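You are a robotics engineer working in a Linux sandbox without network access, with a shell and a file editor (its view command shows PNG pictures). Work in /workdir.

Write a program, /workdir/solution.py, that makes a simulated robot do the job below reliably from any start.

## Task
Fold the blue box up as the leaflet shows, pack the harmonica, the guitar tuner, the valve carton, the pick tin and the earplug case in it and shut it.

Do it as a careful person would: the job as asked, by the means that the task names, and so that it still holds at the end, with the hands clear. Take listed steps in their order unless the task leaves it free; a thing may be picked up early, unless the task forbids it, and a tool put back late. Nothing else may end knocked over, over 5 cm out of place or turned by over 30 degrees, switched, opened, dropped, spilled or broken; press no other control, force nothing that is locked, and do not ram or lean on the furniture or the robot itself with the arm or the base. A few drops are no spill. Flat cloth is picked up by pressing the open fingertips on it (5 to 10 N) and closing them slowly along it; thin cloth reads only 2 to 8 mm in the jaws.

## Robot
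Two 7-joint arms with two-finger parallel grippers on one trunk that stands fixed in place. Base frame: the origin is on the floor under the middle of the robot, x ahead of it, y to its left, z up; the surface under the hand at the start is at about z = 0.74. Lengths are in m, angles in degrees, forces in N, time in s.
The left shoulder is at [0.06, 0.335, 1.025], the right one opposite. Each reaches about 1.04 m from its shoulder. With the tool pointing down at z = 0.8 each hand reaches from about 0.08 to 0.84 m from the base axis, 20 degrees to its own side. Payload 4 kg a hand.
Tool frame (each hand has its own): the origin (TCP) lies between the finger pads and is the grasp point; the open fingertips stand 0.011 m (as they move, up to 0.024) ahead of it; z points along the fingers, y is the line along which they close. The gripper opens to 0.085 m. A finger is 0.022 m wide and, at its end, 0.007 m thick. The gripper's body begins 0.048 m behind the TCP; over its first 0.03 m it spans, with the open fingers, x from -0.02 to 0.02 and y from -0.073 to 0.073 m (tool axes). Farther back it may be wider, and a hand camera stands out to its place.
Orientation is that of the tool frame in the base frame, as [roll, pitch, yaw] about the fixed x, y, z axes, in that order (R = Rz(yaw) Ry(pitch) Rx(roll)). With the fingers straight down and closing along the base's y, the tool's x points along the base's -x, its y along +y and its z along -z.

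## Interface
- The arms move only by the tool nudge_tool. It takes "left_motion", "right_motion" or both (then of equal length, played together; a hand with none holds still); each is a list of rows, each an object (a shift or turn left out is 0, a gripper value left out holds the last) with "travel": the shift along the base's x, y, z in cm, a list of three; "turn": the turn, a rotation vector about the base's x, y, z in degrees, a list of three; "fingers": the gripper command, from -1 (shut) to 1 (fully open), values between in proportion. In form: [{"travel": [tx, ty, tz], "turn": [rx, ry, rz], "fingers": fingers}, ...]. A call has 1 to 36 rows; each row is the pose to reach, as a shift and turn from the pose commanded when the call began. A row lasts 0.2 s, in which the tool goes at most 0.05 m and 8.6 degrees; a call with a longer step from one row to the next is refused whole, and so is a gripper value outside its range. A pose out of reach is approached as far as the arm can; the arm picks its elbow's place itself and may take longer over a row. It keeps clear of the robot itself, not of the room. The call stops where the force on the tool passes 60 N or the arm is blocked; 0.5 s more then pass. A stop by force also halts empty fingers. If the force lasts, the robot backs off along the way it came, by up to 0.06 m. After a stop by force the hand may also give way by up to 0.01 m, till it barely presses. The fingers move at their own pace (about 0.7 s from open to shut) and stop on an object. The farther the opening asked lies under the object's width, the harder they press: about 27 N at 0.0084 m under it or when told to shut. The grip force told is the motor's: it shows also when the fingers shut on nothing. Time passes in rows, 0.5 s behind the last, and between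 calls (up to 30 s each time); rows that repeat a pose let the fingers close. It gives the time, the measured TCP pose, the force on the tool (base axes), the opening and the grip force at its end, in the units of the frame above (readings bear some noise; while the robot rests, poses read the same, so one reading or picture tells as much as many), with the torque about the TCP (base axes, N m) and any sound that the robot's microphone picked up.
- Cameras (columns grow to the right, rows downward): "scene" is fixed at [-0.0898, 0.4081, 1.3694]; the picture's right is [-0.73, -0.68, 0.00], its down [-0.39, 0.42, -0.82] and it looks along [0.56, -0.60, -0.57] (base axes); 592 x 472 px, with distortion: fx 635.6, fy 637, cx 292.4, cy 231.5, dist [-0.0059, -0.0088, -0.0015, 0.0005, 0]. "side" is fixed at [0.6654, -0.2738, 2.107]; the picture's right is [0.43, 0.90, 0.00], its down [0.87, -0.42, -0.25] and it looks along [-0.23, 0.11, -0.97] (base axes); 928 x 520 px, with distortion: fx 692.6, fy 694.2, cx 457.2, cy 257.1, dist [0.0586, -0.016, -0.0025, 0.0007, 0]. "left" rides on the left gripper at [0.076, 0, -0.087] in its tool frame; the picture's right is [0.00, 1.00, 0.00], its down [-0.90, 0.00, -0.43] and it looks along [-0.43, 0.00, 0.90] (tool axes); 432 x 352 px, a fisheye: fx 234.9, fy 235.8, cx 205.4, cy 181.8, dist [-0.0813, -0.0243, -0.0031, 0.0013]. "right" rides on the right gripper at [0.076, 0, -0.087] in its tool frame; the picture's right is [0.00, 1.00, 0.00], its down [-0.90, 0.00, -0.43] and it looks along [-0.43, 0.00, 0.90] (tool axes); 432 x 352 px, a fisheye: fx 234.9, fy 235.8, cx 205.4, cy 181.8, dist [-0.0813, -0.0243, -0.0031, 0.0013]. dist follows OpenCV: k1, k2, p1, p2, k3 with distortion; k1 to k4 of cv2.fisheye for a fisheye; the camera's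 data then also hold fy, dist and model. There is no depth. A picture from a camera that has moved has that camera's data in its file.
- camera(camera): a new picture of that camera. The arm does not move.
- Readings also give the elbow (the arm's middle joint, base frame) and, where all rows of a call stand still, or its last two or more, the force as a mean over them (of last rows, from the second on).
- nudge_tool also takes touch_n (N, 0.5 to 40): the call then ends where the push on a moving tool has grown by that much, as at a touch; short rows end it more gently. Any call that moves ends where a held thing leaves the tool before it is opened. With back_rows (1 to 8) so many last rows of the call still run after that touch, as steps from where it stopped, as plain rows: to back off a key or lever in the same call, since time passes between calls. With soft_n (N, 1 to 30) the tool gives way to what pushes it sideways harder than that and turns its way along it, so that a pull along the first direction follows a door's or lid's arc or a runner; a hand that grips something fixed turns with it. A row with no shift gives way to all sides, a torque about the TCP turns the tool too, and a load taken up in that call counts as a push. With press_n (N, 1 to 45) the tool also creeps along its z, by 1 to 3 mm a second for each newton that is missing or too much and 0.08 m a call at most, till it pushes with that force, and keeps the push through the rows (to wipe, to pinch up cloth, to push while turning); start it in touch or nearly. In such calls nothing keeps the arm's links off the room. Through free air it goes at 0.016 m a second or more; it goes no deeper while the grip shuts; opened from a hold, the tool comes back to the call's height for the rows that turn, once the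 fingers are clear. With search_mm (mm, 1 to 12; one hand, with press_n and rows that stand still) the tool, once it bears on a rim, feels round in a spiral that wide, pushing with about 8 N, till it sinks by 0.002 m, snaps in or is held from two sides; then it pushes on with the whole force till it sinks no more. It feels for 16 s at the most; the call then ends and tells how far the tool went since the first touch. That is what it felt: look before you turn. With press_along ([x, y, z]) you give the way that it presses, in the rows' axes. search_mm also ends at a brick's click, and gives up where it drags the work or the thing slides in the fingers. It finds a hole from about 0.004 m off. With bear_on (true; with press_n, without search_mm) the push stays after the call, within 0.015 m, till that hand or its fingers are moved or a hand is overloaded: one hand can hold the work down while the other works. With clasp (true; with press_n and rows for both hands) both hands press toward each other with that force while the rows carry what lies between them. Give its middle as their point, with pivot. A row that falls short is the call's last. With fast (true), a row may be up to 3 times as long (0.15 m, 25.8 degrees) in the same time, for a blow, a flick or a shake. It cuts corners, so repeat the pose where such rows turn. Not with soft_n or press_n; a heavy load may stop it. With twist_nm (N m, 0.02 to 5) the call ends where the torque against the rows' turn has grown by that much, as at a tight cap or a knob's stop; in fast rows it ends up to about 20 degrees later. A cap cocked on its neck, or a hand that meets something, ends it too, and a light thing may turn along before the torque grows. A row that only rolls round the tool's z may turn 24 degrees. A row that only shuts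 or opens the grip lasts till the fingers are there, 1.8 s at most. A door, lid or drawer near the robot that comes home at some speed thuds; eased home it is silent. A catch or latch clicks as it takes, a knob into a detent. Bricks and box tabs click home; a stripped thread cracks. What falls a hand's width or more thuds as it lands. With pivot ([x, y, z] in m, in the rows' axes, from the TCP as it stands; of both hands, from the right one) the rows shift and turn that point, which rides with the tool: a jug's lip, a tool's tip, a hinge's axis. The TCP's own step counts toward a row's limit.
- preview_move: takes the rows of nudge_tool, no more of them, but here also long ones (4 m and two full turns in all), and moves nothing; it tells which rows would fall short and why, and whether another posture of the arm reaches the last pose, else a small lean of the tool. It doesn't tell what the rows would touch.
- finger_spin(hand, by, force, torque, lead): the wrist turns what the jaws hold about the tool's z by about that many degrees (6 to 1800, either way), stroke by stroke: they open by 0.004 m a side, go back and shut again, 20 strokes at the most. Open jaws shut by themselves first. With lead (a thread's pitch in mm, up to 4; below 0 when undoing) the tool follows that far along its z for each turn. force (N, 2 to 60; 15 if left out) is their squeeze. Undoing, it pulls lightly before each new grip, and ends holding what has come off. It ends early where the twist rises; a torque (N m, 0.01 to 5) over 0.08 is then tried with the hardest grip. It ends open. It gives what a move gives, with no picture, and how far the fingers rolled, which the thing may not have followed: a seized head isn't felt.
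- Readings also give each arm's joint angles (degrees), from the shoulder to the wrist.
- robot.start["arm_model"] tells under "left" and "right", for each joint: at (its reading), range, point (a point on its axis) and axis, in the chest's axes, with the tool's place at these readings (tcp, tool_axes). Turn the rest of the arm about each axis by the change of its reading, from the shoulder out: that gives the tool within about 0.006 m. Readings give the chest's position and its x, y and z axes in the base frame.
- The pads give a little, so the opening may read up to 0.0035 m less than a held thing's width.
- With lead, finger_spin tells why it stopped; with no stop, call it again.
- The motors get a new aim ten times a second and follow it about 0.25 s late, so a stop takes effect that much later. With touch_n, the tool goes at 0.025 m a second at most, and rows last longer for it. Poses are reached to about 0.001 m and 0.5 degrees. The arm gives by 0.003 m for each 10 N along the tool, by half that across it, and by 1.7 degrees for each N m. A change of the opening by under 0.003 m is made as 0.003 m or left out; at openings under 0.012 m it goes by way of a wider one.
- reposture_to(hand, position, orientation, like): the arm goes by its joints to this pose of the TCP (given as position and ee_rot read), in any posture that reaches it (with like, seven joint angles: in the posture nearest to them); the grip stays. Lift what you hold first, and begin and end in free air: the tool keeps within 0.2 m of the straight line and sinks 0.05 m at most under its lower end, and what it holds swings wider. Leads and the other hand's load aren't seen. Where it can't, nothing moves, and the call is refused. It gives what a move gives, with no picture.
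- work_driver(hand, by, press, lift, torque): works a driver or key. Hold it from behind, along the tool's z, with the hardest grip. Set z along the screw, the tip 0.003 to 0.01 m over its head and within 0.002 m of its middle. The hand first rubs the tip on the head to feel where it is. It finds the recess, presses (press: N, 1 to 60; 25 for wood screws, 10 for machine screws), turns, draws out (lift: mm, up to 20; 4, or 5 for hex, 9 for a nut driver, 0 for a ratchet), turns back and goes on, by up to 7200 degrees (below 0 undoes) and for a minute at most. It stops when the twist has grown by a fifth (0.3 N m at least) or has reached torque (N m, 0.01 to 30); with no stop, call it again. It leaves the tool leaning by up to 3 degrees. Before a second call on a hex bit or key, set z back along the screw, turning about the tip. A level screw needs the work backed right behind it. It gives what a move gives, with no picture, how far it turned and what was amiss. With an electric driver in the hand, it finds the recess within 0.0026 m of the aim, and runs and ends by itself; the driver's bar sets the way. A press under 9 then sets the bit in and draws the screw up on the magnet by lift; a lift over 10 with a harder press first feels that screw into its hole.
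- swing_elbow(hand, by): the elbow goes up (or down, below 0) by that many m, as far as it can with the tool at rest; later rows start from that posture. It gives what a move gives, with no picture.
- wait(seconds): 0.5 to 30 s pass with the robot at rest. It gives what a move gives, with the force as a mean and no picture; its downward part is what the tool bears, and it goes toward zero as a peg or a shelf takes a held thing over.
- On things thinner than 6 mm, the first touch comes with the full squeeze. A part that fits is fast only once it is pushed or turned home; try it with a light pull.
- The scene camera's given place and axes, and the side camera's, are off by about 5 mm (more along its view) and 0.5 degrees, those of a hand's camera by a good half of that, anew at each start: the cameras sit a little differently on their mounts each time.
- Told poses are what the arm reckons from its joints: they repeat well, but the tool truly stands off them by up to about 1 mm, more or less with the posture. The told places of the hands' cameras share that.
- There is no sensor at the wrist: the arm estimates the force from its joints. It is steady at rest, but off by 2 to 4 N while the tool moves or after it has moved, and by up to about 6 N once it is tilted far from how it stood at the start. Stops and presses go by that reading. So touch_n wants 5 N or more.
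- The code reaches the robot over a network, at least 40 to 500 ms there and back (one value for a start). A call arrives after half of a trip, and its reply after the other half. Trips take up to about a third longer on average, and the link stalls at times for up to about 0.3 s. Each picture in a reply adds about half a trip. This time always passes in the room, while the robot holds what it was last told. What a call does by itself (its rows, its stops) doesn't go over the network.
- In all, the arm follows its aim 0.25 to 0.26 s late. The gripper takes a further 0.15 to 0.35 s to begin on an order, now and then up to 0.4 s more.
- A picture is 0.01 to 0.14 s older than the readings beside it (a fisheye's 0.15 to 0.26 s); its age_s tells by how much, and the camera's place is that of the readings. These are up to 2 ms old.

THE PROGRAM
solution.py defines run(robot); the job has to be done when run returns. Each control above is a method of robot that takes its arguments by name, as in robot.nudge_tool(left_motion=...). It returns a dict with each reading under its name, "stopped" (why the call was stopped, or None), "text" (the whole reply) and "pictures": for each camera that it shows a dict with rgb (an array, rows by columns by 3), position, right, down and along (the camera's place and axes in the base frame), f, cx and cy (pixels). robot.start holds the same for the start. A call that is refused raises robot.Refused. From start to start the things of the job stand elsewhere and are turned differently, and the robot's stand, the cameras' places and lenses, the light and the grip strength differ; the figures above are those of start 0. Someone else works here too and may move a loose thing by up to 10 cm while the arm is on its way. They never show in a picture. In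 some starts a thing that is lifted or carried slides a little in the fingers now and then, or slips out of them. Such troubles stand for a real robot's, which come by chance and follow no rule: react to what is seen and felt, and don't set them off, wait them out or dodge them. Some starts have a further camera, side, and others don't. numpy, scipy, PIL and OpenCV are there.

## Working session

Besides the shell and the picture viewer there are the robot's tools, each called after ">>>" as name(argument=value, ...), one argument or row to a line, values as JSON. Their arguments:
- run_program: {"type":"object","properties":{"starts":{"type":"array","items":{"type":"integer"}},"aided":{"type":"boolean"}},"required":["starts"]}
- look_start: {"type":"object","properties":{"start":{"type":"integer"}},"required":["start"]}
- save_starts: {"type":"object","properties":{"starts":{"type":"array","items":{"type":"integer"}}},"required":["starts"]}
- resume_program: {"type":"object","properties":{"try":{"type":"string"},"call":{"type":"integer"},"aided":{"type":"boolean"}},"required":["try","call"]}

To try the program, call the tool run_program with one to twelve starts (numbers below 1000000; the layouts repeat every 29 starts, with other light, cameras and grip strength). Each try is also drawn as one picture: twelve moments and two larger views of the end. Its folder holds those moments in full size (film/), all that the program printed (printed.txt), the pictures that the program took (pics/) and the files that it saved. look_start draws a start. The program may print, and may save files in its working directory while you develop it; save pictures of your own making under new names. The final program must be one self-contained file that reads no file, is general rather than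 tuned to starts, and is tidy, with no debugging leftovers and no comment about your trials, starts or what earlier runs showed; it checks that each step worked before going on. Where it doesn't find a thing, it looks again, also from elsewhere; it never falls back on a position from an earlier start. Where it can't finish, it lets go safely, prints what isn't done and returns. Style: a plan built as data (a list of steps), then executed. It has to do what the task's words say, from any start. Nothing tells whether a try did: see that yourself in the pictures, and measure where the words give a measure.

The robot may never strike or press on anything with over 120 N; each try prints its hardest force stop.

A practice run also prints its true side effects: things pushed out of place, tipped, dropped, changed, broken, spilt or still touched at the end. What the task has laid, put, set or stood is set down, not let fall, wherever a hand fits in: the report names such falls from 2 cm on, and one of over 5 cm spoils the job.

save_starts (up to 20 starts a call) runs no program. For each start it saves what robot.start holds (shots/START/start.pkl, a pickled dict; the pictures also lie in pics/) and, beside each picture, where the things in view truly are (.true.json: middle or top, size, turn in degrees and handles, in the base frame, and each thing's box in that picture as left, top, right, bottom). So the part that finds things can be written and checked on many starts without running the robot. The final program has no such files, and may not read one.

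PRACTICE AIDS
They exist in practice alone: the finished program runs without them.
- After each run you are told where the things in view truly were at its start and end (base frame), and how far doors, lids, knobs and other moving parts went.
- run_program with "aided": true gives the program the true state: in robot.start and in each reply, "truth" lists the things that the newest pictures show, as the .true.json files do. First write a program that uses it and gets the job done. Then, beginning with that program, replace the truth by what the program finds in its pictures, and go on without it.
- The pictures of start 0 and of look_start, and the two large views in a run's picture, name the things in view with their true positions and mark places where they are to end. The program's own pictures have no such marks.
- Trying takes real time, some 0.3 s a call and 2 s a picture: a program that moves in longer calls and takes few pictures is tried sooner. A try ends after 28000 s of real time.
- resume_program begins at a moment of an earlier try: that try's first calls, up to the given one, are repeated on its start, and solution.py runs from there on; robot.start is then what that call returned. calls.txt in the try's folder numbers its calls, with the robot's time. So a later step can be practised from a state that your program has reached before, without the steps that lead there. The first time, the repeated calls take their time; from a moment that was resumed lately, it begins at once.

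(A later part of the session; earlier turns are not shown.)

View /tmp/m.png

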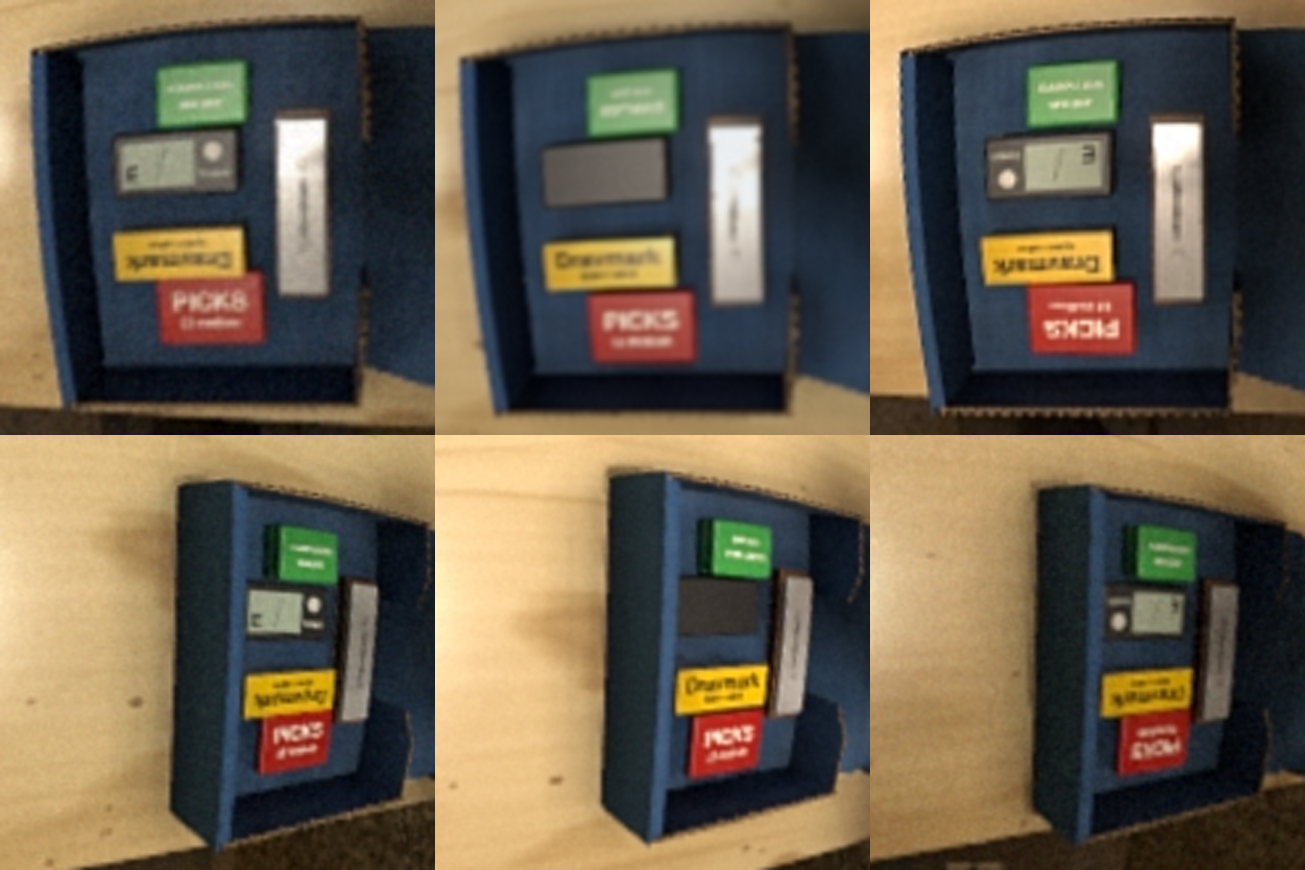

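```bash
cd /workdir/w; sed -n '1,/^class View/p' m2_vision.py; sed -n '/def outline_error/,/^def map_table/p' m2_vision.py; grep -n -i -E 'open\(|truth|debug|todo|start [0-9]|trial|pickle|import ' ../solution.py; wc ../solution.py
```

```text
# ---------------------------------------------------------------------------- the box as a model

TABLE = 740.0
BOARD = 3.2


class Panel:
    """One panel of the blank. Its outline and crease are given as they lie in the flat blank."""

    def __init__(self, parent, hinge, out, corners):
        self.parent, self.hinge, self.out = parent, vec(*hinge, BOARD / 2), vec(*out, 0)
        self.corners = vec(*corners)
        ends = np.roll(self.corners, -1, axis=0)
        self.outline = np.vstack([np.linspace(a, b, int(np.linalg.norm(b - a) // 14) + 1, endpoint=False)
                                  for a, b in zip(self.corners, ends)])

    def on_crease(self, points):
        return np.abs((points - self.hinge[:2]) @ self.out[:2]) < (0.01 if self.parent else 0)

    def holds(self, points):
        """Which of the flat points lie within the outline, which is convex."""
        sides = np.roll(self.corners, -1, axis=0) - self.corners
        offsets = points[:, None] - self.corners
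        turns = sides[:, 0] * offsets[..., 1] - sides[:, 1] * offsets[..., 0]
        return (turns > 0).all(axis=1) | (turns < 0).all(axis=1)


def mirrored(half):
    return list(half) + [(-x, y) for x, y in half[::-1]]


def blank_panels():
    panels = {
        "floor": Panel(None, (0, 0), (0, 0), mirrored([(96.6, -81.6), (96.6, 81.6)])),
        "front wall": Panel("floor", (0, -81.6), (0, -1), mirrored([(98.2, -81.6), (98.2, -134.6)])),
        "wall top": Panel("front wall", (0, -134.6), (0, -1), mirrored([(93, -134.6), (93, -141.4)])),
        "inner wall": Panel("wall top", (0, -141.4), (0, -1), mirrored([(92.5, -141.4), (90, -192.8)])),
        "back wall": Panel("floor", (0, 81.6), (0, 1), mirrored([(96, 81.6), (96, 134.8)])),
        "lid": Panel("back wall", (0, 134.8), (0, 1), mirrored([(92, 134.8), (92, 288)])),
        "flap": Panel("lid", (0, 288), (0, 1), mirrored([(87, 288), (75, 332.5)]))}
    for name, sx in (("near", 1), ("far", -1)):
        def at(*corners):
            return [(sx * x, y) for x, y in corners]
        side = name + " side"
        panels[side] = Panel("floor", (sx * 96.6, 0), (sx, 0), at(
            (96.6, -78.2), (149.6, -78.2), (149.6, 78.2), (96.6, 78.2)))
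        for end, sy in (("front", -1), ("back", 1)):
            ear = [(x, sy * y) for x, y in ((99.8, 78.2), (148, 78.2), (148, 119), (138.5, 137), (99.8, 137))]
            panels[f"{name} {end} ear"] = Panel(side, (0, sy * 78.2), (0, sy), at(*ear))
        panels[name + " wing"] = Panel("lid", (sx * 92, 0), (sx, 0), at(
            (92, 141), (101, 145), (113, 155), (125, 170), (137, 190), (137, 263), (92, 279)))
    return panels


PANELS = blank_panels()
SLOTS = vec(*[[(sx * x, y, BOARD) for x, y in ((35, -77), (71.5, -77), (71.5, -72.4), (35, -72.4))] for sx in (1, -1)])


def cut_edges(name):
    """Which stretches of a panel's outline are cut, and show brown, and not creased."""
    starts = PANELS[name].outline
    ends = np.roll(starts, -1, axis=0)
    creases = [panel for other, panel in PANELS.items() if name in (other, panel.parent)]
    return ~np.any([panel.on_crease(starts) & panel.on_crease(ends) for panel in creases], axis=0)


CUT = {name: cut_edges(name) for name in PANELS}


def place_panels(frame, angles):
    """Each panel's rotation and shift from the flat blank into the base frame."""
    places = {}
    for name, panel in PANELS.items():
        axes, shift = places.get(panel.parent, (frame.axes, frame.origin))
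        if angles.get(name):
            fold = turn(np.cross(panel.out, Z), angles[name])
            axes, shift = axes @ fold, shift + axes @ (panel.hinge - fold @ panel.hinge)
        places[name] = axes, shift
    return places


# ---------------------------------------------------------------------------- seeing

MOUNT_DOUBT = vec(3, 3, 3, 0.3, 0.3, 0.3, 0.5)
WOOD_HUE = (0.16, -0.36)  # log(red / green) and log(blue / green) of the table top, without a colour cast


def ramp(values, zero, one):
    return np.clip((values - zero) / (one - zero), 0, 1).astype(np.float32)


class View:
    def outline_error(self, frame, angles):
        """The share of the pixels along the drawn outline that have the wrong colour."""
        drawn = self.drawn(frame, angles)
        band = self.clear & (cv2.morphologyEx(np.uint8(drawn > 0.5), cv2.MORPH_GRADIENT, np.ones((9, 9))) > 0)
        return float(np.abs(drawn - self.blue)[band].mean()) if band.sum() > 500 else 1.0


FINE = (4, 2, 1, 0.5, 0.5)  # blurs in pixels, for one round of a fit each
COARSE = (16, 12, 12, 8, 8, *FINE)


def fit_box(views, frame, angles, free=(), mounts=(), blurs=FINE):
    """Adjusts the box's place, the free creases' angles and the given mounts until drawing and pictures agree."""
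    angles = dict(angles)
    steps = np.concatenate([vec(0.6, 0.6, 0.25), np.full(len(free), 1.0)] + [MOUNT_DOUBT / 3] * len(mounts))
    doubts = np.concatenate([vec(50, 50, 20), np.full(len(free), 5.0)] + [MOUNT_DOUBT] * len(mounts))
    values = np.concatenate([vec(*frame.origin[:2], frame.yaw), [angles.get(name, 0.0) for name in free], *mounts])
    expected = np.where(np.arange(len(values)) < 3 + len(free), values, 0.0)

    def adopt(values):
        angles.update(zip(free, values[3:].tolist()))
        for k, mount in enumerate(mounts):
            mount[:] = values[3 + len(free) + 7 * k:][:7]
        return Frame((values[0], values[1], TABLE), values[2])

    for blur in blurs:
        normal, pull = np.diag(doubts ** -2), (expected - values) / doubts ** 2
        for view in views:
            rims = view.rims(adopt(values), angles)
            mask = view.clear.astype(np.float32)

            def gap(values):
                return cv2.GaussianBlur((view.drawn(adopt(values), angles, rims) - view.blue) * mask, (0, 0), blur)
            middle = gap(values)
            weight = (mask * 0.05 / (1 + np.square(middle / 0.3)) ** 2).ravel()
            slopes = np.zeros((len(values), middle.size), np.float32)
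            for k, step in enumerate(np.diag(steps)):
                if k < 3 + len(free) or mounts[(k - 3 - len(free)) // 7] is view.mount:
                    slopes[k] = (gap(values + step) - gap(values - step)).ravel() / (2 * steps[k])
            normal += (slopes * weight) @ slopes.T
            pull -= slopes @ (weight * middle.ravel())
        values = values + np.linalg.solve(normal, pull)
    return adopt(values), angles


def scan_creases(views, frame, guesses, watched):
    """The angles that suit the pictures best, found by swinging the watched creases from each first guess.

    Two creases are also swung together.
    """
    def misfit(angles):
        return sum(view.misfit(frame, angles) for view in views)
    if len(watched) == 2:
        pairs = [{**guesses[-1], **dict(zip(watched, (a, b)))} for a in range(0, 97, 12) for b in range(0, 97, 12)]
        guesses = guesses + [min(pairs, key=misfit)]
    results = []
    for angles in guesses:
        for name, (_, most) in list(watched.items())[::-1]:
            angles = min([angles] + [{**angles, name: float(a)} for a in range(0, max(most, 96) + 1, 8)], key=misfit)
        results.append(angles)
    return min(results, key=misfit)


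CELL = 4.0
GRID = np.dstack(np.meshgrid(np.arange(40, 1000, CELL), np.arange(-800, 600, CELL), [TABLE], indexing="ij"))


def seen_from_above(views, images):
    """The mean of the views' images for each cell of the grid, and 0 where none sees it."""
    samples = [view.sample(image, GRID) for view, image in zip(views, images)]
    return np.float32(sum(value * seen for value, seen in samples) / np.maximum(sum(seen for _, seen in samples), 1))


def best_cover(image, polygons, yaws):
    """The frame in which the polygons best cover what is positive on the grid, with a negative margin around them.

    The side from a polygon's last corner to its first has no margin.
    """
    best, reach = (-np.inf, None), 95
    for yaw in yaws:
        shape = np.zeros((2 * reach + 1, 2 * reach + 1), np.float32)
        to_cells = turn(Z, yaw)[1::-1, :2].T / CELL
        corners = [np.rint(polygon @ to_cells + reach).astype(np.int32) for polygon in polygons]
        cv2.polylines(shape, corners, False, -1.0, 13)
        for polygon in corners:
            cv2.fillPoly(shape, [polygon], 1.0)
        scores = cv2.filter2D(image, -1, shape, borderType=cv2.BORDER_CONSTANT)
        cell = np.unravel_index(np.argmax(scores), scores.shape)
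        if scores[cell] > best[0]:
            best = scores[cell], Frame(GRID[cell], yaw)
    return best[1]


def search_box(views, angles, yaws):
    """The box's rough place: where its outline from above best covers what is blue on the table."""
    polygons = [(PANELS[name].corners @ axes[:, :2].T + shift)[:, :2]
                for name, (axes, shift) in place_panels(Frame((0, 0, 0), 0), angles).items()]
    return best_cover(seen_from_above(views, [2 * view.blue - 1 for view in views]), polygons, yaws)


def near_blank(frame, cells):
    """The cells of the grid that lie on the flat blank or within so many cells of it."""
    flat = frame.local(GRID).reshape(-1, 3)[:, :2]
    blank = np.any([panel.holds(flat) for panel in PANELS.values()], axis=0).reshape(GRID.shape[:2])
    return cv2.dilate(np.uint8(blank), np.ones((2 * cells + 1, 2 * cells + 1))) > 0


def wood_hue(views, frame):
    """The table's hue around the blank, in one camera's pictures."""
    ring = near_blank(frame, 7) & ~near_blank(frame, 3)
    logs = np.vstack([value[ring & seen] for value, seen in (view.sample(view.logs, GRID) for view in views)])
    return np.median(logs[:, ::2] - logs[:, 1:2], axis=0)


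def map_table(views, frame):
6:import copy
8:import cv2
9:import numpy as np
10:from scipy.spatial.transform import Rotation
 1615 10129 81336 ../solution.py
```

>>> run_program(
  starts=[227,228,229,230,231,232,233,234,235,236,237,238],
)

```text
start 227: the program ran to its end; ended at 432 s after 166 calls; force stops 0; side effects: none; picture: runs/084_start227/film.png
truly, at the start (base frame, m): blue box middle [0.558, -0.347, 0.741], turned 166.0 degrees; harmonica middle [0.445, -0.094, 0.749], turned 64.0 degrees; blue box inside top [0.558, -0.349, 0.743], turned 166.0 degrees; guitar tuner middle [0.681, -0.041, 0.748], turned -62.0 degrees; valve carton middle [0.569, 0.078, 0.752], turned 134.0 degrees; pick tin middle [0.744, 0.072, 0.749], turned 3.0 degrees; earplug case middle [0.456, 0.049, 0.749], turned -134.0 degrees; blue box back wall middle [0.531, -0.452, 0.741], turned to -0.0 degrees (shut 90.0, open 0.0); blue box lid middle [0.506, -0.552, 0.741], turned to 0.0 degrees (shut 90.0, open 0.0); blue box left back ear middle [0.651, -0.482, 0.741], turned to 0.0 degrees (shut 90.0, open 0.0); blue box right back ear middle [0.412, -0.421, 0.741], turned to 0.0 degrees (shut 90.0, open 0.0); folded orange t-shirt middle [0.513, 0.391, 0.771], turned -89.0 degrees; blue box left side middle [0.677, -0.378, 0.741], turned to 0.0 degrees (shut 90.0, open 0.0); blue box right side middle [0.439, -0.317, 0.741], turned to 0.0 degrees (shut 90.0, open 0.0); blue box left lid wing middle [0.614, -0.583, 0.741], turned to 0.0 degrees (shut 90.0, open 0.0); blue box right lid wing middle [0.396, -0.527, 0.741], turned to 0.0 degrees (shut 90.0, open 0.0)
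truly, at the end (base frame, m): blue box middle [0.577, -0.262, 0.742], turned -165.0 degrees; harmonica middle [0.43, -0.088, 0.749], turned 65.0 degrees; blue box inside top [0.578, -0.263, 0.743], turned -165.0 degrees; guitar tuner middle [0.681, -0.041, 0.748], turned -62.0 degrees; valve carton middle [0.569, 0.078, 0.752], turned 134.0 degrees; pick tin middle [0.744, 0.072, 0.749], turned 3.0 degrees; earplug case middle [0.456, 0.049, 0.749], turned -134.0 degrees; blue box inner wall middle [0.535, -0.1, 0.742], turned to -0.0 degrees (shut 90.0, open 0.0); blue box wall top middle [0.542, -0.128, 0.742], turned to -0.0 degrees (shut 90.0, open 0.0); blue box right back ear middle [0.505, -0.392, 0.768], turned to -9.8 degrees (shut 90.0, open 0.0); blue box right side middle [0.482, -0.287, 0.768], turned to 86.2 degrees (shut 90.0, open 0.0); blue box right front ear middle [0.45, -0.184, 0.768], turned to -9.8 degrees (shut 90.0, open 0.0); blue box back wall middle [0.605, -0.366, 0.742], turned to -0.1 degrees (shut 90.0, open 0.0); blue box left back ear middle [0.704, -0.339, 0.768], turned to -9.0 degrees (shut 90.0, open 0.0); blue box front wall middle [0.55, -0.157, 0.742], turned to 0.0 degrees (shut 90.0, open 0.0); blue box left side middle [0.673, -0.237, 0.768], turned to 85.7 degrees (shut 90.0, open 0.0)
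truly, parts that move: blue box back wall turns from 90 (shut) to 0 (open) degrees: -0 at the start, -0.1 to 0.1 on the way, -0.1 at the end; blue box lid turns from 90 (shut) to 0 (open) degrees: 0 at the start, -0.1 to 0.1 on the way, 0.1 at the end; blue box left back ear turns from 90 (shut) to 0 (open) degrees: 0 at the start, -21.8 to 0.1 on the way, -9 at the end; blue box right back ear turns from 90 (shut) to 0 (open) degrees: 0 at the start, -22.8 to 0.1 on the way, -9.8 at the end; blue box left side turns from 90 (shut) to 0 (open) degrees: 0 at the start, 0 to 144 on the way, 85.7 at the end; blue box right side turns from 90 (shut) to 0 (open) degrees: 0 at the start, 0 to 144.4 on the way, 86.2 at the end; blue box left lid wing turns from 90 (shut) to 0 (open) degrees: 0 at the start, 0 to 0.1 on the way, 0.1 at the end; blue box right lid wing turns from 90 (shut) to 0 (open) degrees: 0 at the start, 0 to 0 on the way, 0 at the end
turn in the far back ear: the right hand was stopped: out of reach; the far back ear stands at 9 degrees
turn in the far back ear: the right hand was stopped: out of reach; the far back ear stands at 9 degrees
turn in the far back ear: the right hand was stopped: out of reach; the far back ear stands at 9 degrees
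turn in the far back ear: the right hand was stopped: out of reach; the far back ear stands at 9 degrees
turn in the far back ear: the right hand was stopped: out of reach; the far back ear stands at 8 degrees
turn in the far back ear: the right hand was stopped: out of reach; the far back ear stands at 9 degrees
Not done: turn in the far back ear, turn in the near back ear, turn in the far front ear, turn in the near front ear, make room for the front wall, stand the near side upright, stand the far side upright, crease the inner wall, fold up the front wall, make room for the roll, roll the inner wall in and lock it, make room for the far wing, fold up the far wing, make room for the lid, fold up the near wing, fold up the flap, fold up the back wall, pack the guitar tuner, pack the valve carton, pack the pick tin, pack the earplug case, pack the harmonica, keep the things off the walls, shut the lid

start 228: the program ran to its end; ended at 1400 s after 514 calls; force stops 0; side effects: none; picture: runs/084_start228/film.png
truly, at the start (base frame, m): blue box middle [0.556, -0.241, 0.741], turned -165.0 degrees; harmonica middle [0.392, 0.136, 0.749], turned -92.0 degrees; blue box inside top [0.556, -0.243, 0.743], turned -165.0 degrees; guitar tuner middle [0.634, 0.142, 0.748], turned 51.0 degrees; valve carton middle [0.462, 0.092, 0.752], turned 86.0 degrees; pick tin middle [0.428, 0.243, 0.749], turned -34.0 degrees; earplug case middle [0.482, 0.009, 0.749], turned 126.0 degrees; blue box front wall middle [0.528, -0.136, 0.741], turned to -0.0 degrees (shut 90.0, open 0.0); blue box wall top middle [0.521, -0.108, 0.741], turned to -0.0 degrees (shut 90.0, open 0.0); blue box inner wall middle [0.513, -0.079, 0.741], turned to -0.0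 degrees (shut 90.0, open 0.0); blue box right front ear middle [0.41, -0.169, 0.741], turned to -0.0 degrees (shut 90.0, open 0.0); folded orange t-shirt middle [0.513, 0.441, 0.771], turned -89.0 degrees; blue box right side middle [0.437, -0.273, 0.741], turned to 0.0 degrees (shut 90.0, open 0.0); blue box left front ear middle [0.647, -0.106, 0.741], turned to -0.0 degrees (shut 90.0, open 0.0); blue box left side middle [0.675, -0.21, 0.741], turned to 0.0 degrees (shut 90.0, open 0.0); folded orange t-shirt middle [0.523, 0.445, 0.75], turned -91.0 degrees
truly, at the end (base frame, m): blue box middle [0.469, -0.181, 0.741], turned -178.0 degrees; harmonica middle [0.467, -0.233, 0.752], turned 2.0 degrees; guitar tuner middle [0.494, -0.165, 0.751], turned -89.0 degrees; valve carton middle [0.446, -0.165, 0.755], turned 92.0 degrees; pick tin middle [0.408, -0.183, 0.752], turned -89.0 degrees; earplug case middle [0.531, -0.179, 0.752], turned 92.0 degrees; blue box wall top middle [0.467, -0.103, 0.794], turned to 90.7 degrees (shut 90.0, open 0.0); blue box front wall middle [0.467, -0.1, 0.768], turned to 89.5 degrees (shut 90.0, open 0.0); blue box lid middle [0.469, -0.188, 0.794], turned to 92.4 degrees (shut 90.0, open 0.0); blue box lid flap middle [0.467, -0.111, 0.772], turned to 86.0 degrees (shut 90.0, open 0.0); blue box inner wall middle [0.467, -0.106, 0.768], turned to 89.7 degrees (shut 90.0, open 0.0); blue box right front ear middle [0.399, -0.105, 0.768], turned to 89.6 degrees (shut 90.0, open 0.0); blue box back wall middle [0.472, -0.264, 0.768], turned to 87.7 degrees (shut 90.0, open 0.0); blue box right back ear middle [0.404, -0.262, 0.768], turned to 89.5 degrees (shut 90.0, open 0.0); blue box left back ear middle [0.539, -0.258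, 0.768], turned to 89.5 degrees (shut 90.0, open 0.0); blue box right lid wing middle [0.38, -0.188, 0.774], turned to 97.6 degrees (shut 90.0, open 0.0)
truly, parts that move: blue box front wall turns from 90 (shut) to 0 (open) degrees: -0 at the start, -0.2 to 90.5 on the way, 89.5 at the end; blue box wall top turns from 90 (shut) to 0 (open) degrees: -0 at the start, -0.1 to 95 on the way, 90.7 at the end; blue box inner wall turns from 90 (shut) to 0 (open) degrees: -0 at the start, -0 to 153.9 on the way, 89.7 at the end; blue box right front ear turns from 90 (shut) to 0 (open) degrees: -0 at the start, -22.5 to 147 on the way, 89.6 at the end; blue box right side turns from 90 (shut) to 0 (open) degrees: 0 at the start, 0 to 144.2 on the way, 89.6 at the end; blue box left front ear turns from 90 (shut) to 0 (open) degrees: -0 at the start, -26.5 to 146.1 on the way, 89.6 at the end; blue box left side turns from 90 (shut) to 0 (open) degrees: 0 at the start, 0 to 145.7 on the way, 89.6 at the end; blue box back wall turns from 90 (shut) to 0 (open) degrees: -0 at the start, -0.3 to 90.5 on the way, 87.7 at the end
The box is folded, packed and shut.

start 229: the program ran to its end; ended at 1204 s after 528 calls; force stops 0; side effects: none; picture: runs/084_start229/film.png
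truly, at the start (base frame, m): blue box middle [0.381, -0.305, 0.741], turned -171.0 degrees; harmonica middle [0.321, 0.132, 0.749], turned -74.0 degrees; blue box inside top [0.381, -0.307, 0.743], turned -171.0 degrees; guitar tuner middle [0.528, 0.109, 0.748], turned -165.0 degrees; valve carton middle [0.343, -0.004, 0.752], turned 127.0 degrees; pick tin middle [0.487, 0.008, 0.749], turned 79.0 degrees; earplug case middle [0.431, 0.124, 0.749], turned -39.0 degrees; box leaflet middle [0.708, -0.335, 0.873], turned -94.0 degrees; blue box left back ear middle [0.519, -0.393, 0.741], turned to 0.0 degrees (shut 90.0, open 0.0); blue box left side middle [0.503, -0.286, 0.741], turned to 0.0 degrees (shut 90.0, open 0.0); blue box back wall middle [0.398, -0.412, 0.741], turned to -0.0 degrees (shut 90.0, open 0.0); blue box left lid wing middle [0.525, -0.5, 0.741], turned to 0.0 degrees (shut 90.0, open 0.0); blue box lid middle [0.414, -0.514, 0.741], turned to 0.0 degrees (shut 90.0, open 0.0); blue box left front ear middle [0.486, -0.18, 0.741], turned to -0.0 degrees (shut 90.0, open 0.0); blue box front wall middle [0.364, -0.198, 0.741], turned to -0.0 degrees (shut 90.0, open 0.0); blue box right back ear middle [0.276, -0.43, 0.741], turned to 0.0 degrees (shut 90.0, open 0.0)
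truly, at the end (base frame, m): blue box middle [0.458, -0.179, 0.741], turned -180.0 degrees; harmonica middle [0.458, -0.23, 0.752], turned 1.0 degrees; blue box inside top [0.458, -0.181, 0.743], turned -180.0 degrees; guitar tuner middle [0.484, -0.161, 0.751], turned 90.0 degrees; valve carton middle [0.436, -0.164, 0.755], turned 91.0 degrees; pick tin middle [0.397, -0.178, 0.752], turned 91.0 degrees; earplug case middle [0.521, -0.178, 0.752], turned 91.0 degrees; blue box wall top middle [0.457, -0.101, 0.795], turned to 90.2 degrees (shut 90.0, open 0.0); blue box front wall middle [0.457, -0.097, 0.768], turned to 89.5 degrees (shut 90.0, open 0.0); blue box lid flap middle [0.457, -0.108, 0.772], turned to 86.1 degrees (shut 90.0, open 0.0); blue box inner wall middle [0.457, -0.104, 0.768], turned to 90.3 degrees (shut 90.0, open 0.0); blue box lid middle [0.458, -0.186, 0.794], turned to 92.4 degrees (shut 90.0, open 0.0); blue box right front ear middle [0.39, -0.101, 0.768], turned to 89.6 degrees (shut 90.0, open 0.0); blue box left front ear middle [0.525, -0.101, 0.768], turned to 89.6 degrees (shut 90.0, open 0.0); blue box back wall middle [0.458, -0.262, 0.768], turned to 87.6 degrees (shut 90.0, open 0.0); blue box right back ear middle [0.391, -0.258, 0.768], turned to 89.5 degrees (shut 90.0, open 0.0)
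truly, parts that move: blue box left back ear turns from 90 (shut) to 0 (open) degrees: 0 at the start, -27.9 to 149 on the way, 89.5 at the end; blue box left side turns from 90 (shut) to 0 (open) degrees: 0 at the start, 0 to 146.7 on the way, 89.7 at the end; blue box back wall turns from 90 (shut) to 0 (open) degrees: -0 at the start, -1.2 to 90.2 on the way, 87.6 at the end; blue box left lid wing turns from 90 (shut) to 0 (open) degrees: 0 at the start, 0 to 163.3 on the way, 97.3 at the end; blue box lid turns from 90 (shut) to 0 (open) degrees: 0 at the start, -0.2 to 92.4 on the way, 92.4 at the end; blue box left front ear turns from 90 (shut) to 0 (open) degrees: -0 at the start, -27.9 to 146.1 on the way, 89.6 at the end; blue box front wall turns from 90 (shut) to 0 (open) degrees: -0 at the start, -0.2 to 90.5 on the way, 89.5 at the end; blue box right back ear turns from 90 (shut) to 0 (open) degrees: 0 at the start, -20.4 to 147.2 on the way, 89.5 at the end
The box is folded, packed and shut.

start 230: the program ran to its end; ended at 1240 s after 520 calls; force stops 0; side effects: none; picture: runs/084_start230/film.png
truly, at the start (base frame, m): blue box middle [0.391, -0.111, 0.741], turned -168.0 degrees; harmonica middle [0.368, 0.267, 0.749], turned 109.0 degrees; blue box inside top [0.392, -0.112, 0.743], turned -168.0 degrees; guitar tuner middle [0.296, 0.154, 0.748], turned 138.0 degrees; valve carton middle [0.401, 0.158, 0.752], turned -5.0 degrees; pick tin middle [0.407, 0.397, 0.749], turned 98.0 degrees; earplug case middle [0.57, 0.326, 0.749], turned -95.0 degrees; blue box front wall middle [0.369, -0.005, 0.741], turned to -0.0 degrees (shut 90.0, open 0.0); blue box wall top middle [0.363, 0.024, 0.741], turned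 to -0.0 degrees (shut 90.0, open 0.0); blue box inner wall middle [0.357, 0.053, 0.741], turned to -0.0 degrees (shut 90.0, open 0.0); blue box left front ear middle [0.49, 0.02, 0.741], turned to -0.0 degrees (shut 90.0, open 0.0); blue box right front ear middle [0.249, -0.031, 0.741], turned to -0.0 degrees (shut 90.0, open 0.0); blue box left side middle [0.512, -0.085, 0.741], turned to 0.0 degrees (shut 90.0, open 0.0); blue box right side middle [0.271, -0.136, 0.741], turned to 0.0 degrees (shut 90.0, open 0.0); folded orange t-shirt middle [0.413, 0.59, 0.771], turned -89.0 degrees; blue box back wall middle [0.414, -0.217, 0.741], turned to -0.0 degrees (shut 90.0, open 0.0)
truly, at the end (base frame, m): blue box middle [0.456, -0.077, 0.741], turned -177.0 degrees; harmonica middle [0.455, -0.126, 0.752], turned -176.0 degrees; blue box inside top [0.456, -0.078, 0.743], turned -177.0 degrees; guitar tuner middle [0.478, -0.056, 0.751], turned 93.0 degrees; valve carton middle [0.431, -0.06, 0.755], turned -87.0 degrees; pick tin middle [0.393, -0.077, 0.752], turned 93.0 degrees; earplug case middle [0.516, -0.07, 0.752], turned -86.0 degrees; blue box wall top middle [0.451, 0.002, 0.795], turned to 90.4 degrees (shut 90.0, open 0.0); blue box front wall middle [0.451, 0.005, 0.768], turned to 89.5 degrees (shut 90.0, open 0.0); blue box inner wall middle [0.451, -0.002, 0.768], turned to 90.1 degrees (shut 90.0, open 0.0); blue box lid middle [0.456, -0.084, 0.793], turned to 93.5 degrees (shut 90.0, open 0.0); blue box lid flap middle [0.452, -0.006, 0.769], turned to 85.0 degrees (shut 90.0, open 0.0); blue box right front ear middle [0.384, -0.002, 0.768], turned to 89.6 degrees (shut 90.0, open 0.0); blue box left front ear middle [0.519, 0.006, 0.768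], turned to 89.6 degrees (shut 90.0, open 0.0); blue box back wall middle [0.461, -0.159, 0.768], turned to 87.7 degrees (shut 90.0, open 0.0); blue box right back ear middle [0.393, -0.159, 0.768], turned to 89.5 degrees (shut 90.0, open 0.0)
truly, parts that move: blue box front wall turns from 90 (shut) to 0 (open) degrees: -0 at the start, -0.2 to 90.5 on the way, 89.5 at the end; blue box wall top turns from 90 (shut) to 0 (open) degrees: -0 at the start, -0 to 95 on the way, 90.4 at the end; blue box inner wall turns from 90 (shut) to 0 (open) degrees: -0 at the start, -0 to 154.8 on the way, 90.1 at the end; blue box left front ear turns from 90 (shut) to 0 (open) degrees: -0 at the start, -27.9 to 146.1 on the way, 89.6 at the end; blue box right front ear turns from 90 (shut) to 0 (open) degrees: -0 at the start, -26.3 to 147.7 on the way, 89.6 at the end; blue box left side turns from 90 (shut) to 0 (open) degrees: 0 at the start, 0 to 146.8 on the way, 89.6 at the end; blue box right side turns from 90 (shut) to 0 (open) degrees: 0 at the start, 0 to 145.6 on the way, 89.6 at the end; blue box back wall turns from 90 (shut) to 0 (open) degrees: -0 at the start, -0.6 to 90.2 on the way, 87.7 at the end
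The box is folded, packed and shut.

start 231: the program ran to its end; ended at 1368 s after 517 calls; force stops 0; side effects: none; picture: runs/084_start231/film.png
truly, at the start (base frame, m): blue box middle [0.481, -0.095, 0.741], turned -178.0 degrees; harmonica middle [0.415, 0.168, 0.749], turned 52.0 degrees; blue box inside top [0.481, -0.097, 0.743], turned -178.0 degrees; guitar tuner middle [0.657, 0.069, 0.748], turned 173.0 degrees; valve carton middle [0.474, 0.293, 0.752], turned -112.0 degrees; pick tin middle [0.51, 0.186, 0.749], turned 114.0 degrees; earplug case middle [0.678, 0.173, 0.749], turned -119.0 degrees; folded orange t-shirt middle [0.513, 0.491, 0.771], turned -89.0 degrees; blue box left side middle [0.604, -0.09, 0.741], turned to 0.0 degrees (shut 90.0, open 0.0); blue box back wall middle [0.485, -0.203, 0.741], turned to -0.0 degrees (shut 90.0, open 0.0); blue box left back ear middle [0.608, -0.198, 0.741], turned to 0.0 degrees (shut 90.0, open 0.0); folded orange t-shirt middle [0.523, 0.495, 0.75], turned -91.0 degrees; blue box front wall middle [0.477, 0.013, 0.741], turned to -0.0 degrees (shut 90.0, open 0.0); blue box left front ear middle [0.6, 0.017, 0.741], turned to -0.0 degrees (shut 90.0, open 0.0); blue box right side middle [0.358, -0.1, 0.741], turned to 0.0 degrees (shut 90.0, open 0.0); blue box wall top middle [0.476, 0.043, 0.741], turned to -0.0 degrees (shut 90.0, open 0.0)
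truly, at the end (base frame, m): blue box middle [0.468, -0.158, 0.741], turned -179.0 degrees; harmonica middle [0.465, -0.209, 0.752], turned -180.0 degrees; blue box inside top [0.468, -0.16, 0.743], turned -179.0 degrees; guitar tuner middle [0.493, -0.143, 0.751], turned 90.0 degrees; pick tin middle [0.407, -0.157, 0.752], turned 90.0 degrees; earplug case middle [0.53, -0.156, 0.752], turned -90.0 degrees; blue box wall top middle [0.467, -0.08, 0.795], turned to 90.4 degrees (shut 90.0, open 0.0); blue box front wall middle [0.467, -0.076, 0.768], turned to 89.5 degrees (shut 90.0, open 0.0); blue box inner wall middle [0.467, -0.083, 0.768], turned to 90.1 degrees (shut 90.0, open 0.0); blue box lid middle [0.468, -0.165, 0.793], turned to 93.1 degrees (shut 90.0, open 0.0); blue box lid flap middle [0.468, -0.087, 0.77], turned to 85.3 degrees (shut 90.0, open 0.0); blue box right front ear middle [0.4, -0.08, 0.768], turned to 89.6 degrees (shut 90.0, open 0.0); blue box left front ear middle [0.535, -0.079, 0.768], turned to 89.6 degrees (shut 90.0, open 0.0); blue box back wall middle [0.469, -0.241, 0.768], turned to 87.7 degrees (shut 90.0, open 0.0); blue box right back ear middle [0.402, -0.237, 0.768], turned to 89.5 degrees (shut 90.0, open 0.0); blue box left back ear middle [0.537, -0.236, 0.768], turned to 89.5 degrees (shut 90.0, open 0.0)
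truly, parts that move: blue box left side turns from 90 (shut) to 0 (open) degrees: 0 at the start, 0 to 145.6 on the way, 89.6 at the end; blue box back wall turns from 90 (shut) to 0 (open) degrees: -0 at the start, -0.3 to 90.5 on the way, 87.7 at the end; blue box left back ear turns from 90 (shut) to 0 (open) degrees: 0 at the start, -26.1 to 146.5 on the way, 89.5 at the end; blue box front wall turns from 90 (shut) to 0 (open) degrees: -0 at the start, -0.2 to 90.5 on the way, 89.5 at the end; blue box left front ear turns from 90 (shut) to 0 (open) degrees: -0 at the start, -26.1 to 145.9 on the way, 89.6 at the end; blue box right side turns from 90 (shut) to 0 (open) degrees: 0 at the start, 0 to 145 on the way, 89.6 at the end; blue box wall top turns from 90 (shut) to 0 (open) degrees: -0 at the start, -0 to 95 on the way, 90.4 at the end; blue box lid turns from 90 (shut) to 0 (open) degrees: 0 at the start, -0.2 to 93.1 on the way, 93.1 at the end
The box is folded, packed and shut.

start 232: the program ran to its end; ended at 1223 s after 522 calls; force stops 0; side effects: none; picture: runs/084_start232/film.png
truly, at the start (base frame, m): blue box middle [0.476, -0.194, 0.741], turned 161.0 degrees; harmonica middle [0.474, 0.194, 0.749], turned -141.0 degrees; blue box inside top [0.475, -0.195, 0.743], turned 161.0 degrees; guitar tuner middle [0.574, 0.054, 0.748], turned -70.0 degrees; valve carton middle [0.4, 0.049, 0.752], turned -171.0 degrees; pick tin middle [0.271, -0.041, 0.749], turned -9.0 degrees; earplug case middle [0.495, 0.074, 0.749], turned 32.0 degrees; blue box back wall middle [0.441, -0.296, 0.741], turned to -0.0 degrees (shut 90.0, open 0.0); blue box left side middle [0.592, -0.233, 0.741], turned to 0.0 degrees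 (shut 90.0, open 0.0); blue box left back ear middle [0.558, -0.335, 0.741], turned to 0.0 degrees (shut 90.0, open 0.0); blue box front wall middle [0.51, -0.091, 0.741], turned to -0.0 degrees (shut 90.0, open 0.0); blue box right side middle [0.359, -0.154, 0.741], turned to 0.0 degrees (shut 90.0, open 0.0); blue box right back ear middle [0.325, -0.256, 0.741], turned to 0.0 degrees (shut 90.0, open 0.0); blue box lid middle [0.408, -0.394, 0.741], turned to 0.0 degrees (shut 90.0, open 0.0); blue box left front ear middle [0.627, -0.131, 0.741], turned to -0.0 degrees (shut 90.0, open 0.0); orange t-shirt middle [0.615, 0.395, 0.778], its own corners (two of the hem, then the upper outer ends) [[0.603, 0.376, 0.745], [0.612, 0.427, 0.746], [0.585, 0.483, 0.745], [0.676, 0.345, 0.745]], the middle of its top edge [0.608, 0.42, 0.813], 18% lying open
truly, at the end (base frame, m): blue box middle [0.471, -0.153, 0.741], turned -177.0 degrees; harmonica middle [0.473, -0.202, 0.752], turned -177.0 degrees; blue box inside top [0.471, -0.154, 0.743], turned -177.0 degrees; guitar tuner middle [0.497, -0.134, 0.751], turned -87.0 degrees; valve carton middle [0.449, -0.137, 0.755], turned 93.0 degrees; pick tin middle [0.411, -0.154, 0.752], turned 93.0 degrees; earplug case middle [0.535, -0.146, 0.752], turned 93.0 degrees; blue box wall top middle [0.467, -0.074, 0.795], turned to 90.0 degrees (shut 90.0, open 0.0); blue box front wall middle [0.467, -0.071, 0.768], turned to 89.5 degrees (shut 90.0, open 0.0); blue box inner wall middle [0.467, -0.077, 0.768], turned to 90.5 degrees (shut 90.0, open 0.0); blue box lid middle [0.472, -0.16, 0.791], turned to 94.5 degrees (shut 90.0, open 0.0); blue box lid flap middle [0.467, -0.082, 0.766], turned to 83.8 degrees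 (shut 90.0, open 0.0); blue box right front ear middle [0.4, -0.078, 0.768], turned to 89.6 degrees (shut 90.0, open 0.0); blue box left front ear middle [0.534, -0.07, 0.768], turned to 89.6 degrees (shut 90.0, open 0.0); blue box back wall middle [0.476, -0.235, 0.768], turned to 87.8 degrees (shut 90.0, open 0.0); blue box left back ear middle [0.543, -0.227, 0.768], turned to 89.5 degrees (shut 90.0, open 0.0)
truly, parts that move: blue box back wall turns from 90 (shut) to 0 (open) degrees: -0 at the start, -0.6 to 90.5 on the way, 87.8 at the end; blue box left side turns from 90 (shut) to 0 (open) degrees: 0 at the start, 0 to 145.7 on the way, 89.7 at the end; blue box left back ear turns from 90 (shut) to 0 (open) degrees: 0 at the start, -26.4 to 148.8 on the way, 89.5 at the end; blue box front wall turns from 90 (shut) to 0 (open) degrees: -0 at the start, -0.2 to 90.5 on the way, 89.5 at the end; blue box right side turns from 90 (shut) to 0 (open) degrees: 0 at the start, 0 to 147.5 on the way, 89.7 at the end; blue box right back ear turns from 90 (shut) to 0 (open) degrees: 0 at the start, -30.9 to 148.5 on the way, 89.5 at the end; blue box lid turns from 90 (shut) to 0 (open) degrees: 0 at the start, -0.2 to 94.5 on the way, 94.5 at the end; blue box left front ear turns from 90 (shut) to 0 (open) degrees: -0 at the start, -26.4 to 146.9 on the way, 89.6 at the end
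roll the inner wall in and lock it: the left hand was stopped: stopped in row 2 (left hand): the held thing left the tool; the commanded pose is now the measured one; the front wall stands at 51 degrees
The box is folded, packed and shut.

start 233: the program ran to its end; ended at 1278 s after 544 calls; force stops 0; side effects: none; picture: runs/084_start233/film.png
truly, at the start (base frame, m): blue box middle [0.434, -0.176, 0.741], turned -176.0 degrees; harmonica middle [0.406, 0.305, 0.749], turned 7.0 degrees; blue box inside top [0.434, -0.178, 0.743], turned -176.0 degrees; guitar tuner middle [0.484, 0.14, 0.748], turned -130.0 degrees; valve carton middle [0.27, 0.057, 0.752], turned -149.0 degrees; pick tin middle [0.391, 0.123, 0.749], turned -12.0 degrees; earplug case middle [0.267, 0.257, 0.749], turned -154.0 degrees; blue box left side middle [0.557, -0.167, 0.741], turned to 0.0 degrees (shut 90.0, open 0.0); blue box left front ear middle [0.549, -0.06, 0.741], turned to -0.0 degrees (shut 90.0, open 0.0); box leaflet middle [0.754, -0.164, 0.873], turned -102.0 degrees; blue box front wall middle [0.426, -0.068, 0.741], turned to -0.0 degrees (shut 90.0, open 0.0); blue box left back ear middle [0.565, -0.274, 0.741], turned to 0.0 degrees (shut 90.0, open 0.0); blue box wall top middle [0.424, -0.038, 0.741], turned to -0.0 degrees (shut 90.0, open 0.0); blue box back wall middle [0.442, -0.284, 0.741], turned to -0.0 degrees (shut 90.0, open 0.0); blue box inner wall middle [0.422, -0.009, 0.741], turned to -0.0 degrees (shut 90.0, open 0.0); blue box right side middle [0.311, -0.185, 0.741], turned to 0.0 degrees (shut 90.0, open 0.0)
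truly, at the end (base frame, m): blue box middle [0.457, -0.153, 0.741], turned -177.0 degrees; harmonica middle [0.46, -0.203, 0.752], turned 3.0 degrees; blue box inside top [0.457, -0.154, 0.743], turned -177.0 degrees; guitar tuner middle [0.48, -0.135, 0.751], turned 92.0 degrees; valve carton middle [0.432, -0.139, 0.755], turned -87.0 degrees; pick tin middle [0.394, -0.153, 0.752], turned 93.0 degrees; earplug case middle [0.517, -0.148, 0.752], turned -88.0 degrees; blue box wall top middle [0.453, -0.074, 0.795], turned to 90.3 degrees (shut 90.0, open 0.0); blue box front wall middle [0.453, -0.071, 0.768], turned to 89.5 degrees (shut 90.0, open 0.0); blue box lid middle [0.457, -0.16, 0.794], turned to 92.6 degrees (shut 90.0, open 0.0); blue box inner wall middle [0.453, -0.078, 0.768], turned to 90.2 degrees (shut 90.0, open 0.0); blue box lid flap middle [0.453, -0.082, 0.772], turned to 85.9 degrees (shut 90.0, open 0.0); blue box right front ear middle [0.386, -0.078, 0.768], turned to 89.6 degrees (shut 90.0, open 0.0); blue box left front ear middle [0.52, -0.071, 0.768], turned to 89.6 degrees (shut 90.0, open 0.0); blue box back wall middle [0.461, -0.235, 0.768], turned to 87.7 degrees (shut 90.0, open 0.0); blue box right back ear middle [0.394, -0.234, 0.768], turned to 89.5 degrees (shut 90.0, open 0.0)
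truly, parts that move: blue box left side turns from 90 (shut) to 0 (open) degrees: 0 at the start, 0 to 146.6 on the way, 89.6 at the end; blue box left front ear turns from 90 (shut) to 0 (open) degrees: -0 at the start, -27.9 to 145 on the way, 89.6 at the end; blue box front wall turns from 90 (shut) to 0 (open) degrees: -0 at the start, -0.2 to 90.5 on the way, 89.5 at the end; blue box left back ear turns from 90 (shut) to 0 (open) degrees: 0 at the start, -27.9 to 148 on the way, 89.5 at the end; blue box wall top turns from 90 (shut) to 0 (open) degrees: -0 at the start, -0 to 95 on the way, 90.3 at the end; blue box back wall turns from 90 (shut) to 0 (open) degrees: -0 at the start, -0.4 to 90.5 on the way, 87.7 at the end; blue box inner wall turns from 90 (shut) to 0 (open) degrees: -0 at the start, -0 to 154.9 on the way, 90.2 at the end; blue box right side turns from 90 (shut) to 0 (open) degrees: 0 at the start, 0 to 144.7 on the way, 89.6 at the end
pack the guitar tuner: the left hand was stopped: stopped in row 11 (left hand): the held thing left the tool; the commanded pose is now the measured one; it is not seen in its place
The box is folded, packed and shut.

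start 234: the program ran to its end; ended at 1296 s after 574 calls; force stops 0; side effects: none; picture: runs/084_start234/film.png
truly, at the start (base frame, m): blue box middle [0.366, -0.241, 0.741], turned -179.0 degrees; harmonica middle [0.328, 0.112, 0.749], turned 65.0 degrees; blue box inside top [0.366, -0.242, 0.743], turned -179.0 degrees; guitar tuner middle [0.623, 0.138, 0.748], turned 108.0 degrees; valve carton middle [0.494, 0.063, 0.752], turned -23.0 degrees; pick tin middle [0.389, 0.008, 0.749], turned 167.0 degrees; earplug case middle [0.436, 0.18, 0.749], turned 136.0 degrees; blue box left side middle [0.489, -0.239, 0.741], turned to 0.0 degrees (shut 90.0, open 0.0); blue box left front ear middle [0.488, -0.131, 0.741], turned to -0.0 degrees (shut 90.0, open 0.0); blue box left back ear middle [0.491, -0.346, 0.741], turned to 0.0 degrees (shut 90.0, open 0.0); blue box front wall middle [0.365, -0.132, 0.741], turned to -0.0 degrees (shut 90.0, open 0.0); blue box wall top middle [0.364, -0.102, 0.741], turned to -0.0 degrees (shut 90.0, open 0.0); blue box inner wall middle [0.364, -0.073, 0.741], turned to -0.0 degrees (shut 90.0, open 0.0); box leaflet middle [0.788, -0.244, 0.873], turned -83.0 degrees; blue box back wall middle [0.368, -0.349, 0.741], turned to -0.0 degrees (shut 90.0, open 0.0); orange t-shirt middle [0.665, 0.394, 0.778], its own corners (two of the hem, then the upper outer ends) [[0.653, 0.375, 0.745], [0.662, 0.427, 0.746], [0.636, 0.483, 0.745], [0.726, 0.345, 0.745]], the middle of its top edge [0.658, 0.42, 0.813], 18% lying open
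truly, at the end (base frame, m): blue box middle [0.47, -0.175, 0.741], turned 179.0 degrees; harmonica middle [0.464, -0.226, 0.752], turned 178.0 degrees; blue box inside top [0.47, -0.176, 0.743], turned 179.0 degrees; guitar tuner middle [0.496, -0.159, 0.751], turned 88.0 degrees; valve carton middle [0.447, -0.157, 0.755], turned -92.0 degrees; pick tin middle [0.413, -0.172, 0.752], turned -91.0 degrees; earplug case middle [0.533, -0.175, 0.752], turned 88.0 degrees; blue box wall top middle [0.471, -0.096, 0.795], turned to 85.0 degrees (shut 90.0, open 0.0); blue box front wall middle [0.471, -0.093, 0.768], turned to 89.5 degrees (shut 90.0, open 0.0); blue box lid middle [0.47, -0.182, 0.793], turned to 93.1 degrees (shut 90.0, open 0.0); blue box inner wall middle [0.471, -0.099, 0.769], turned to 94.9 degrees (shut 90.0, open 0.0); blue box lid flap middle [0.471, -0.104, 0.77], turned to 85.8 degrees (shut 90.0, open 0.0); blue box right front ear middle [0.404, -0.095, 0.768], turned to 89.6 degrees (shut 90.0, open 0.0); blue box left front ear middle [0.538, -0.097, 0.768], turned to 89.6 degrees (shut 90.0, open 0.0); blue box back wall middle [0.47, -0.257, 0.768], turned to 87.7 degrees (shut 90.0, open 0.0); blue box right back ear middle [0.402, -0.252, 0.768], turned to 89.6 degrees (shut 90.0, open 0.0)
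truly, parts that move: blue box left side turns from 90 (shut) to 0 (open) degrees: 0 at the start, 0 to 146.7 on the way, 89.4 at the end; blue box left front ear turns from 90 (shut) to 0 (open) degrees: -0 at the start, -27.9 to 146 on the way, 89.6 at the end; blue box left back ear turns from 90 (shut) to 0 (open) degrees: 0 at the start, -27.9 to 147.4 on the way, 89.3 at the end; blue box front wall turns from 90 (shut) to 0 (open) degrees: -0 at the start, -0.2 to 90.6 on the way, 89.5 at the end; blue box wall top turns from 90 (shut) to 0 (open) degrees: -0 at the start, -0 to 89 on the way, 85 at the end; blue box inner wall turns from 90 (shut) to 0 (open) degrees: -0 at the start, -0 to 154.8 on the way, 94.9 at the end; blue box back wall turns from 90 (shut) to 0 (open) degrees: -0 at the start, -0.4 to 90.5 on the way, 87.7 at the end; blue box left lid wing turns from 90 (shut) to 0 (open) degrees: 0 at the start, 0 to 165.9 on the way, 99.2 at the end
roll the inner wall in and lock it: the left hand was stopped: stopped in row 2 (left hand): the held thing left the tool; the commanded pose is now the measured one; the front wall stands at 50 degrees
roll the inner wall in and lock it: the front wall stands at 53 degrees
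The box is folded, packed and shut.

start 235: the program ran to its end; ended at 1447 s after 527 calls; force stops 0; side effects: none; picture: runs/084_start235/film.png
truly, at the start (base frame, m): blue box middle [0.61, -0.157, 0.741], turned 175.0 degrees; harmonica middle [0.468, 0.066, 0.749], turned -134.0 degrees; blue box inside top [0.609, -0.158, 0.743], turned 175.0 degrees; guitar tuner middle [0.621, 0.099, 0.748], turned -128.0 degrees; valve carton middle [0.402, 0.2, 0.752], turned -173.0 degrees; pick tin middle [0.712, 0.118, 0.749], turned 87.0 degrees; earplug case middle [0.521, 0.247, 0.749], turned 170.0 degrees; folded orange t-shirt middle [0.513, 0.44, 0.771], turned -89.0 degrees; folded orange t-shirt middle [0.523, 0.444, 0.75], turned -91.0 degrees; blue box right side middle [0.487, -0.146, 0.741], turned to 0.0 degrees (shut 90.0, open 0.0); blue box right back ear middle [0.477, -0.253, 0.741], turned to 0.0 degrees (shut 90.0, open 0.0); blue box back wall middle [0.6, -0.265, 0.741], turned to -0.0 degrees (shut 90.0, open 0.0); blue box right front ear middle [0.497, -0.039, 0.741], turned to -0.0 degrees (shut 90.0, open 0.0); blue box right lid wing middle [0.478, -0.361, 0.741], turned to 0.0 degrees (shut 90.0, open 0.0); orange t-shirt middle [0.765, 0.394, 0.778], its own corners (two of the hem, then the upper outer ends) [[0.753, 0.375, 0.745], [0.762, 0.427, 0.746], [0.736, 0.483, 0.745], [0.826, 0.345, 0.745]], the middle of its top edge [0.758, 0.42, 0.813], 18% lying open; blue box front wall middle [0.619, -0.049, 0.741], turned to -0.0 degrees (shut 90.0, open 0.0)
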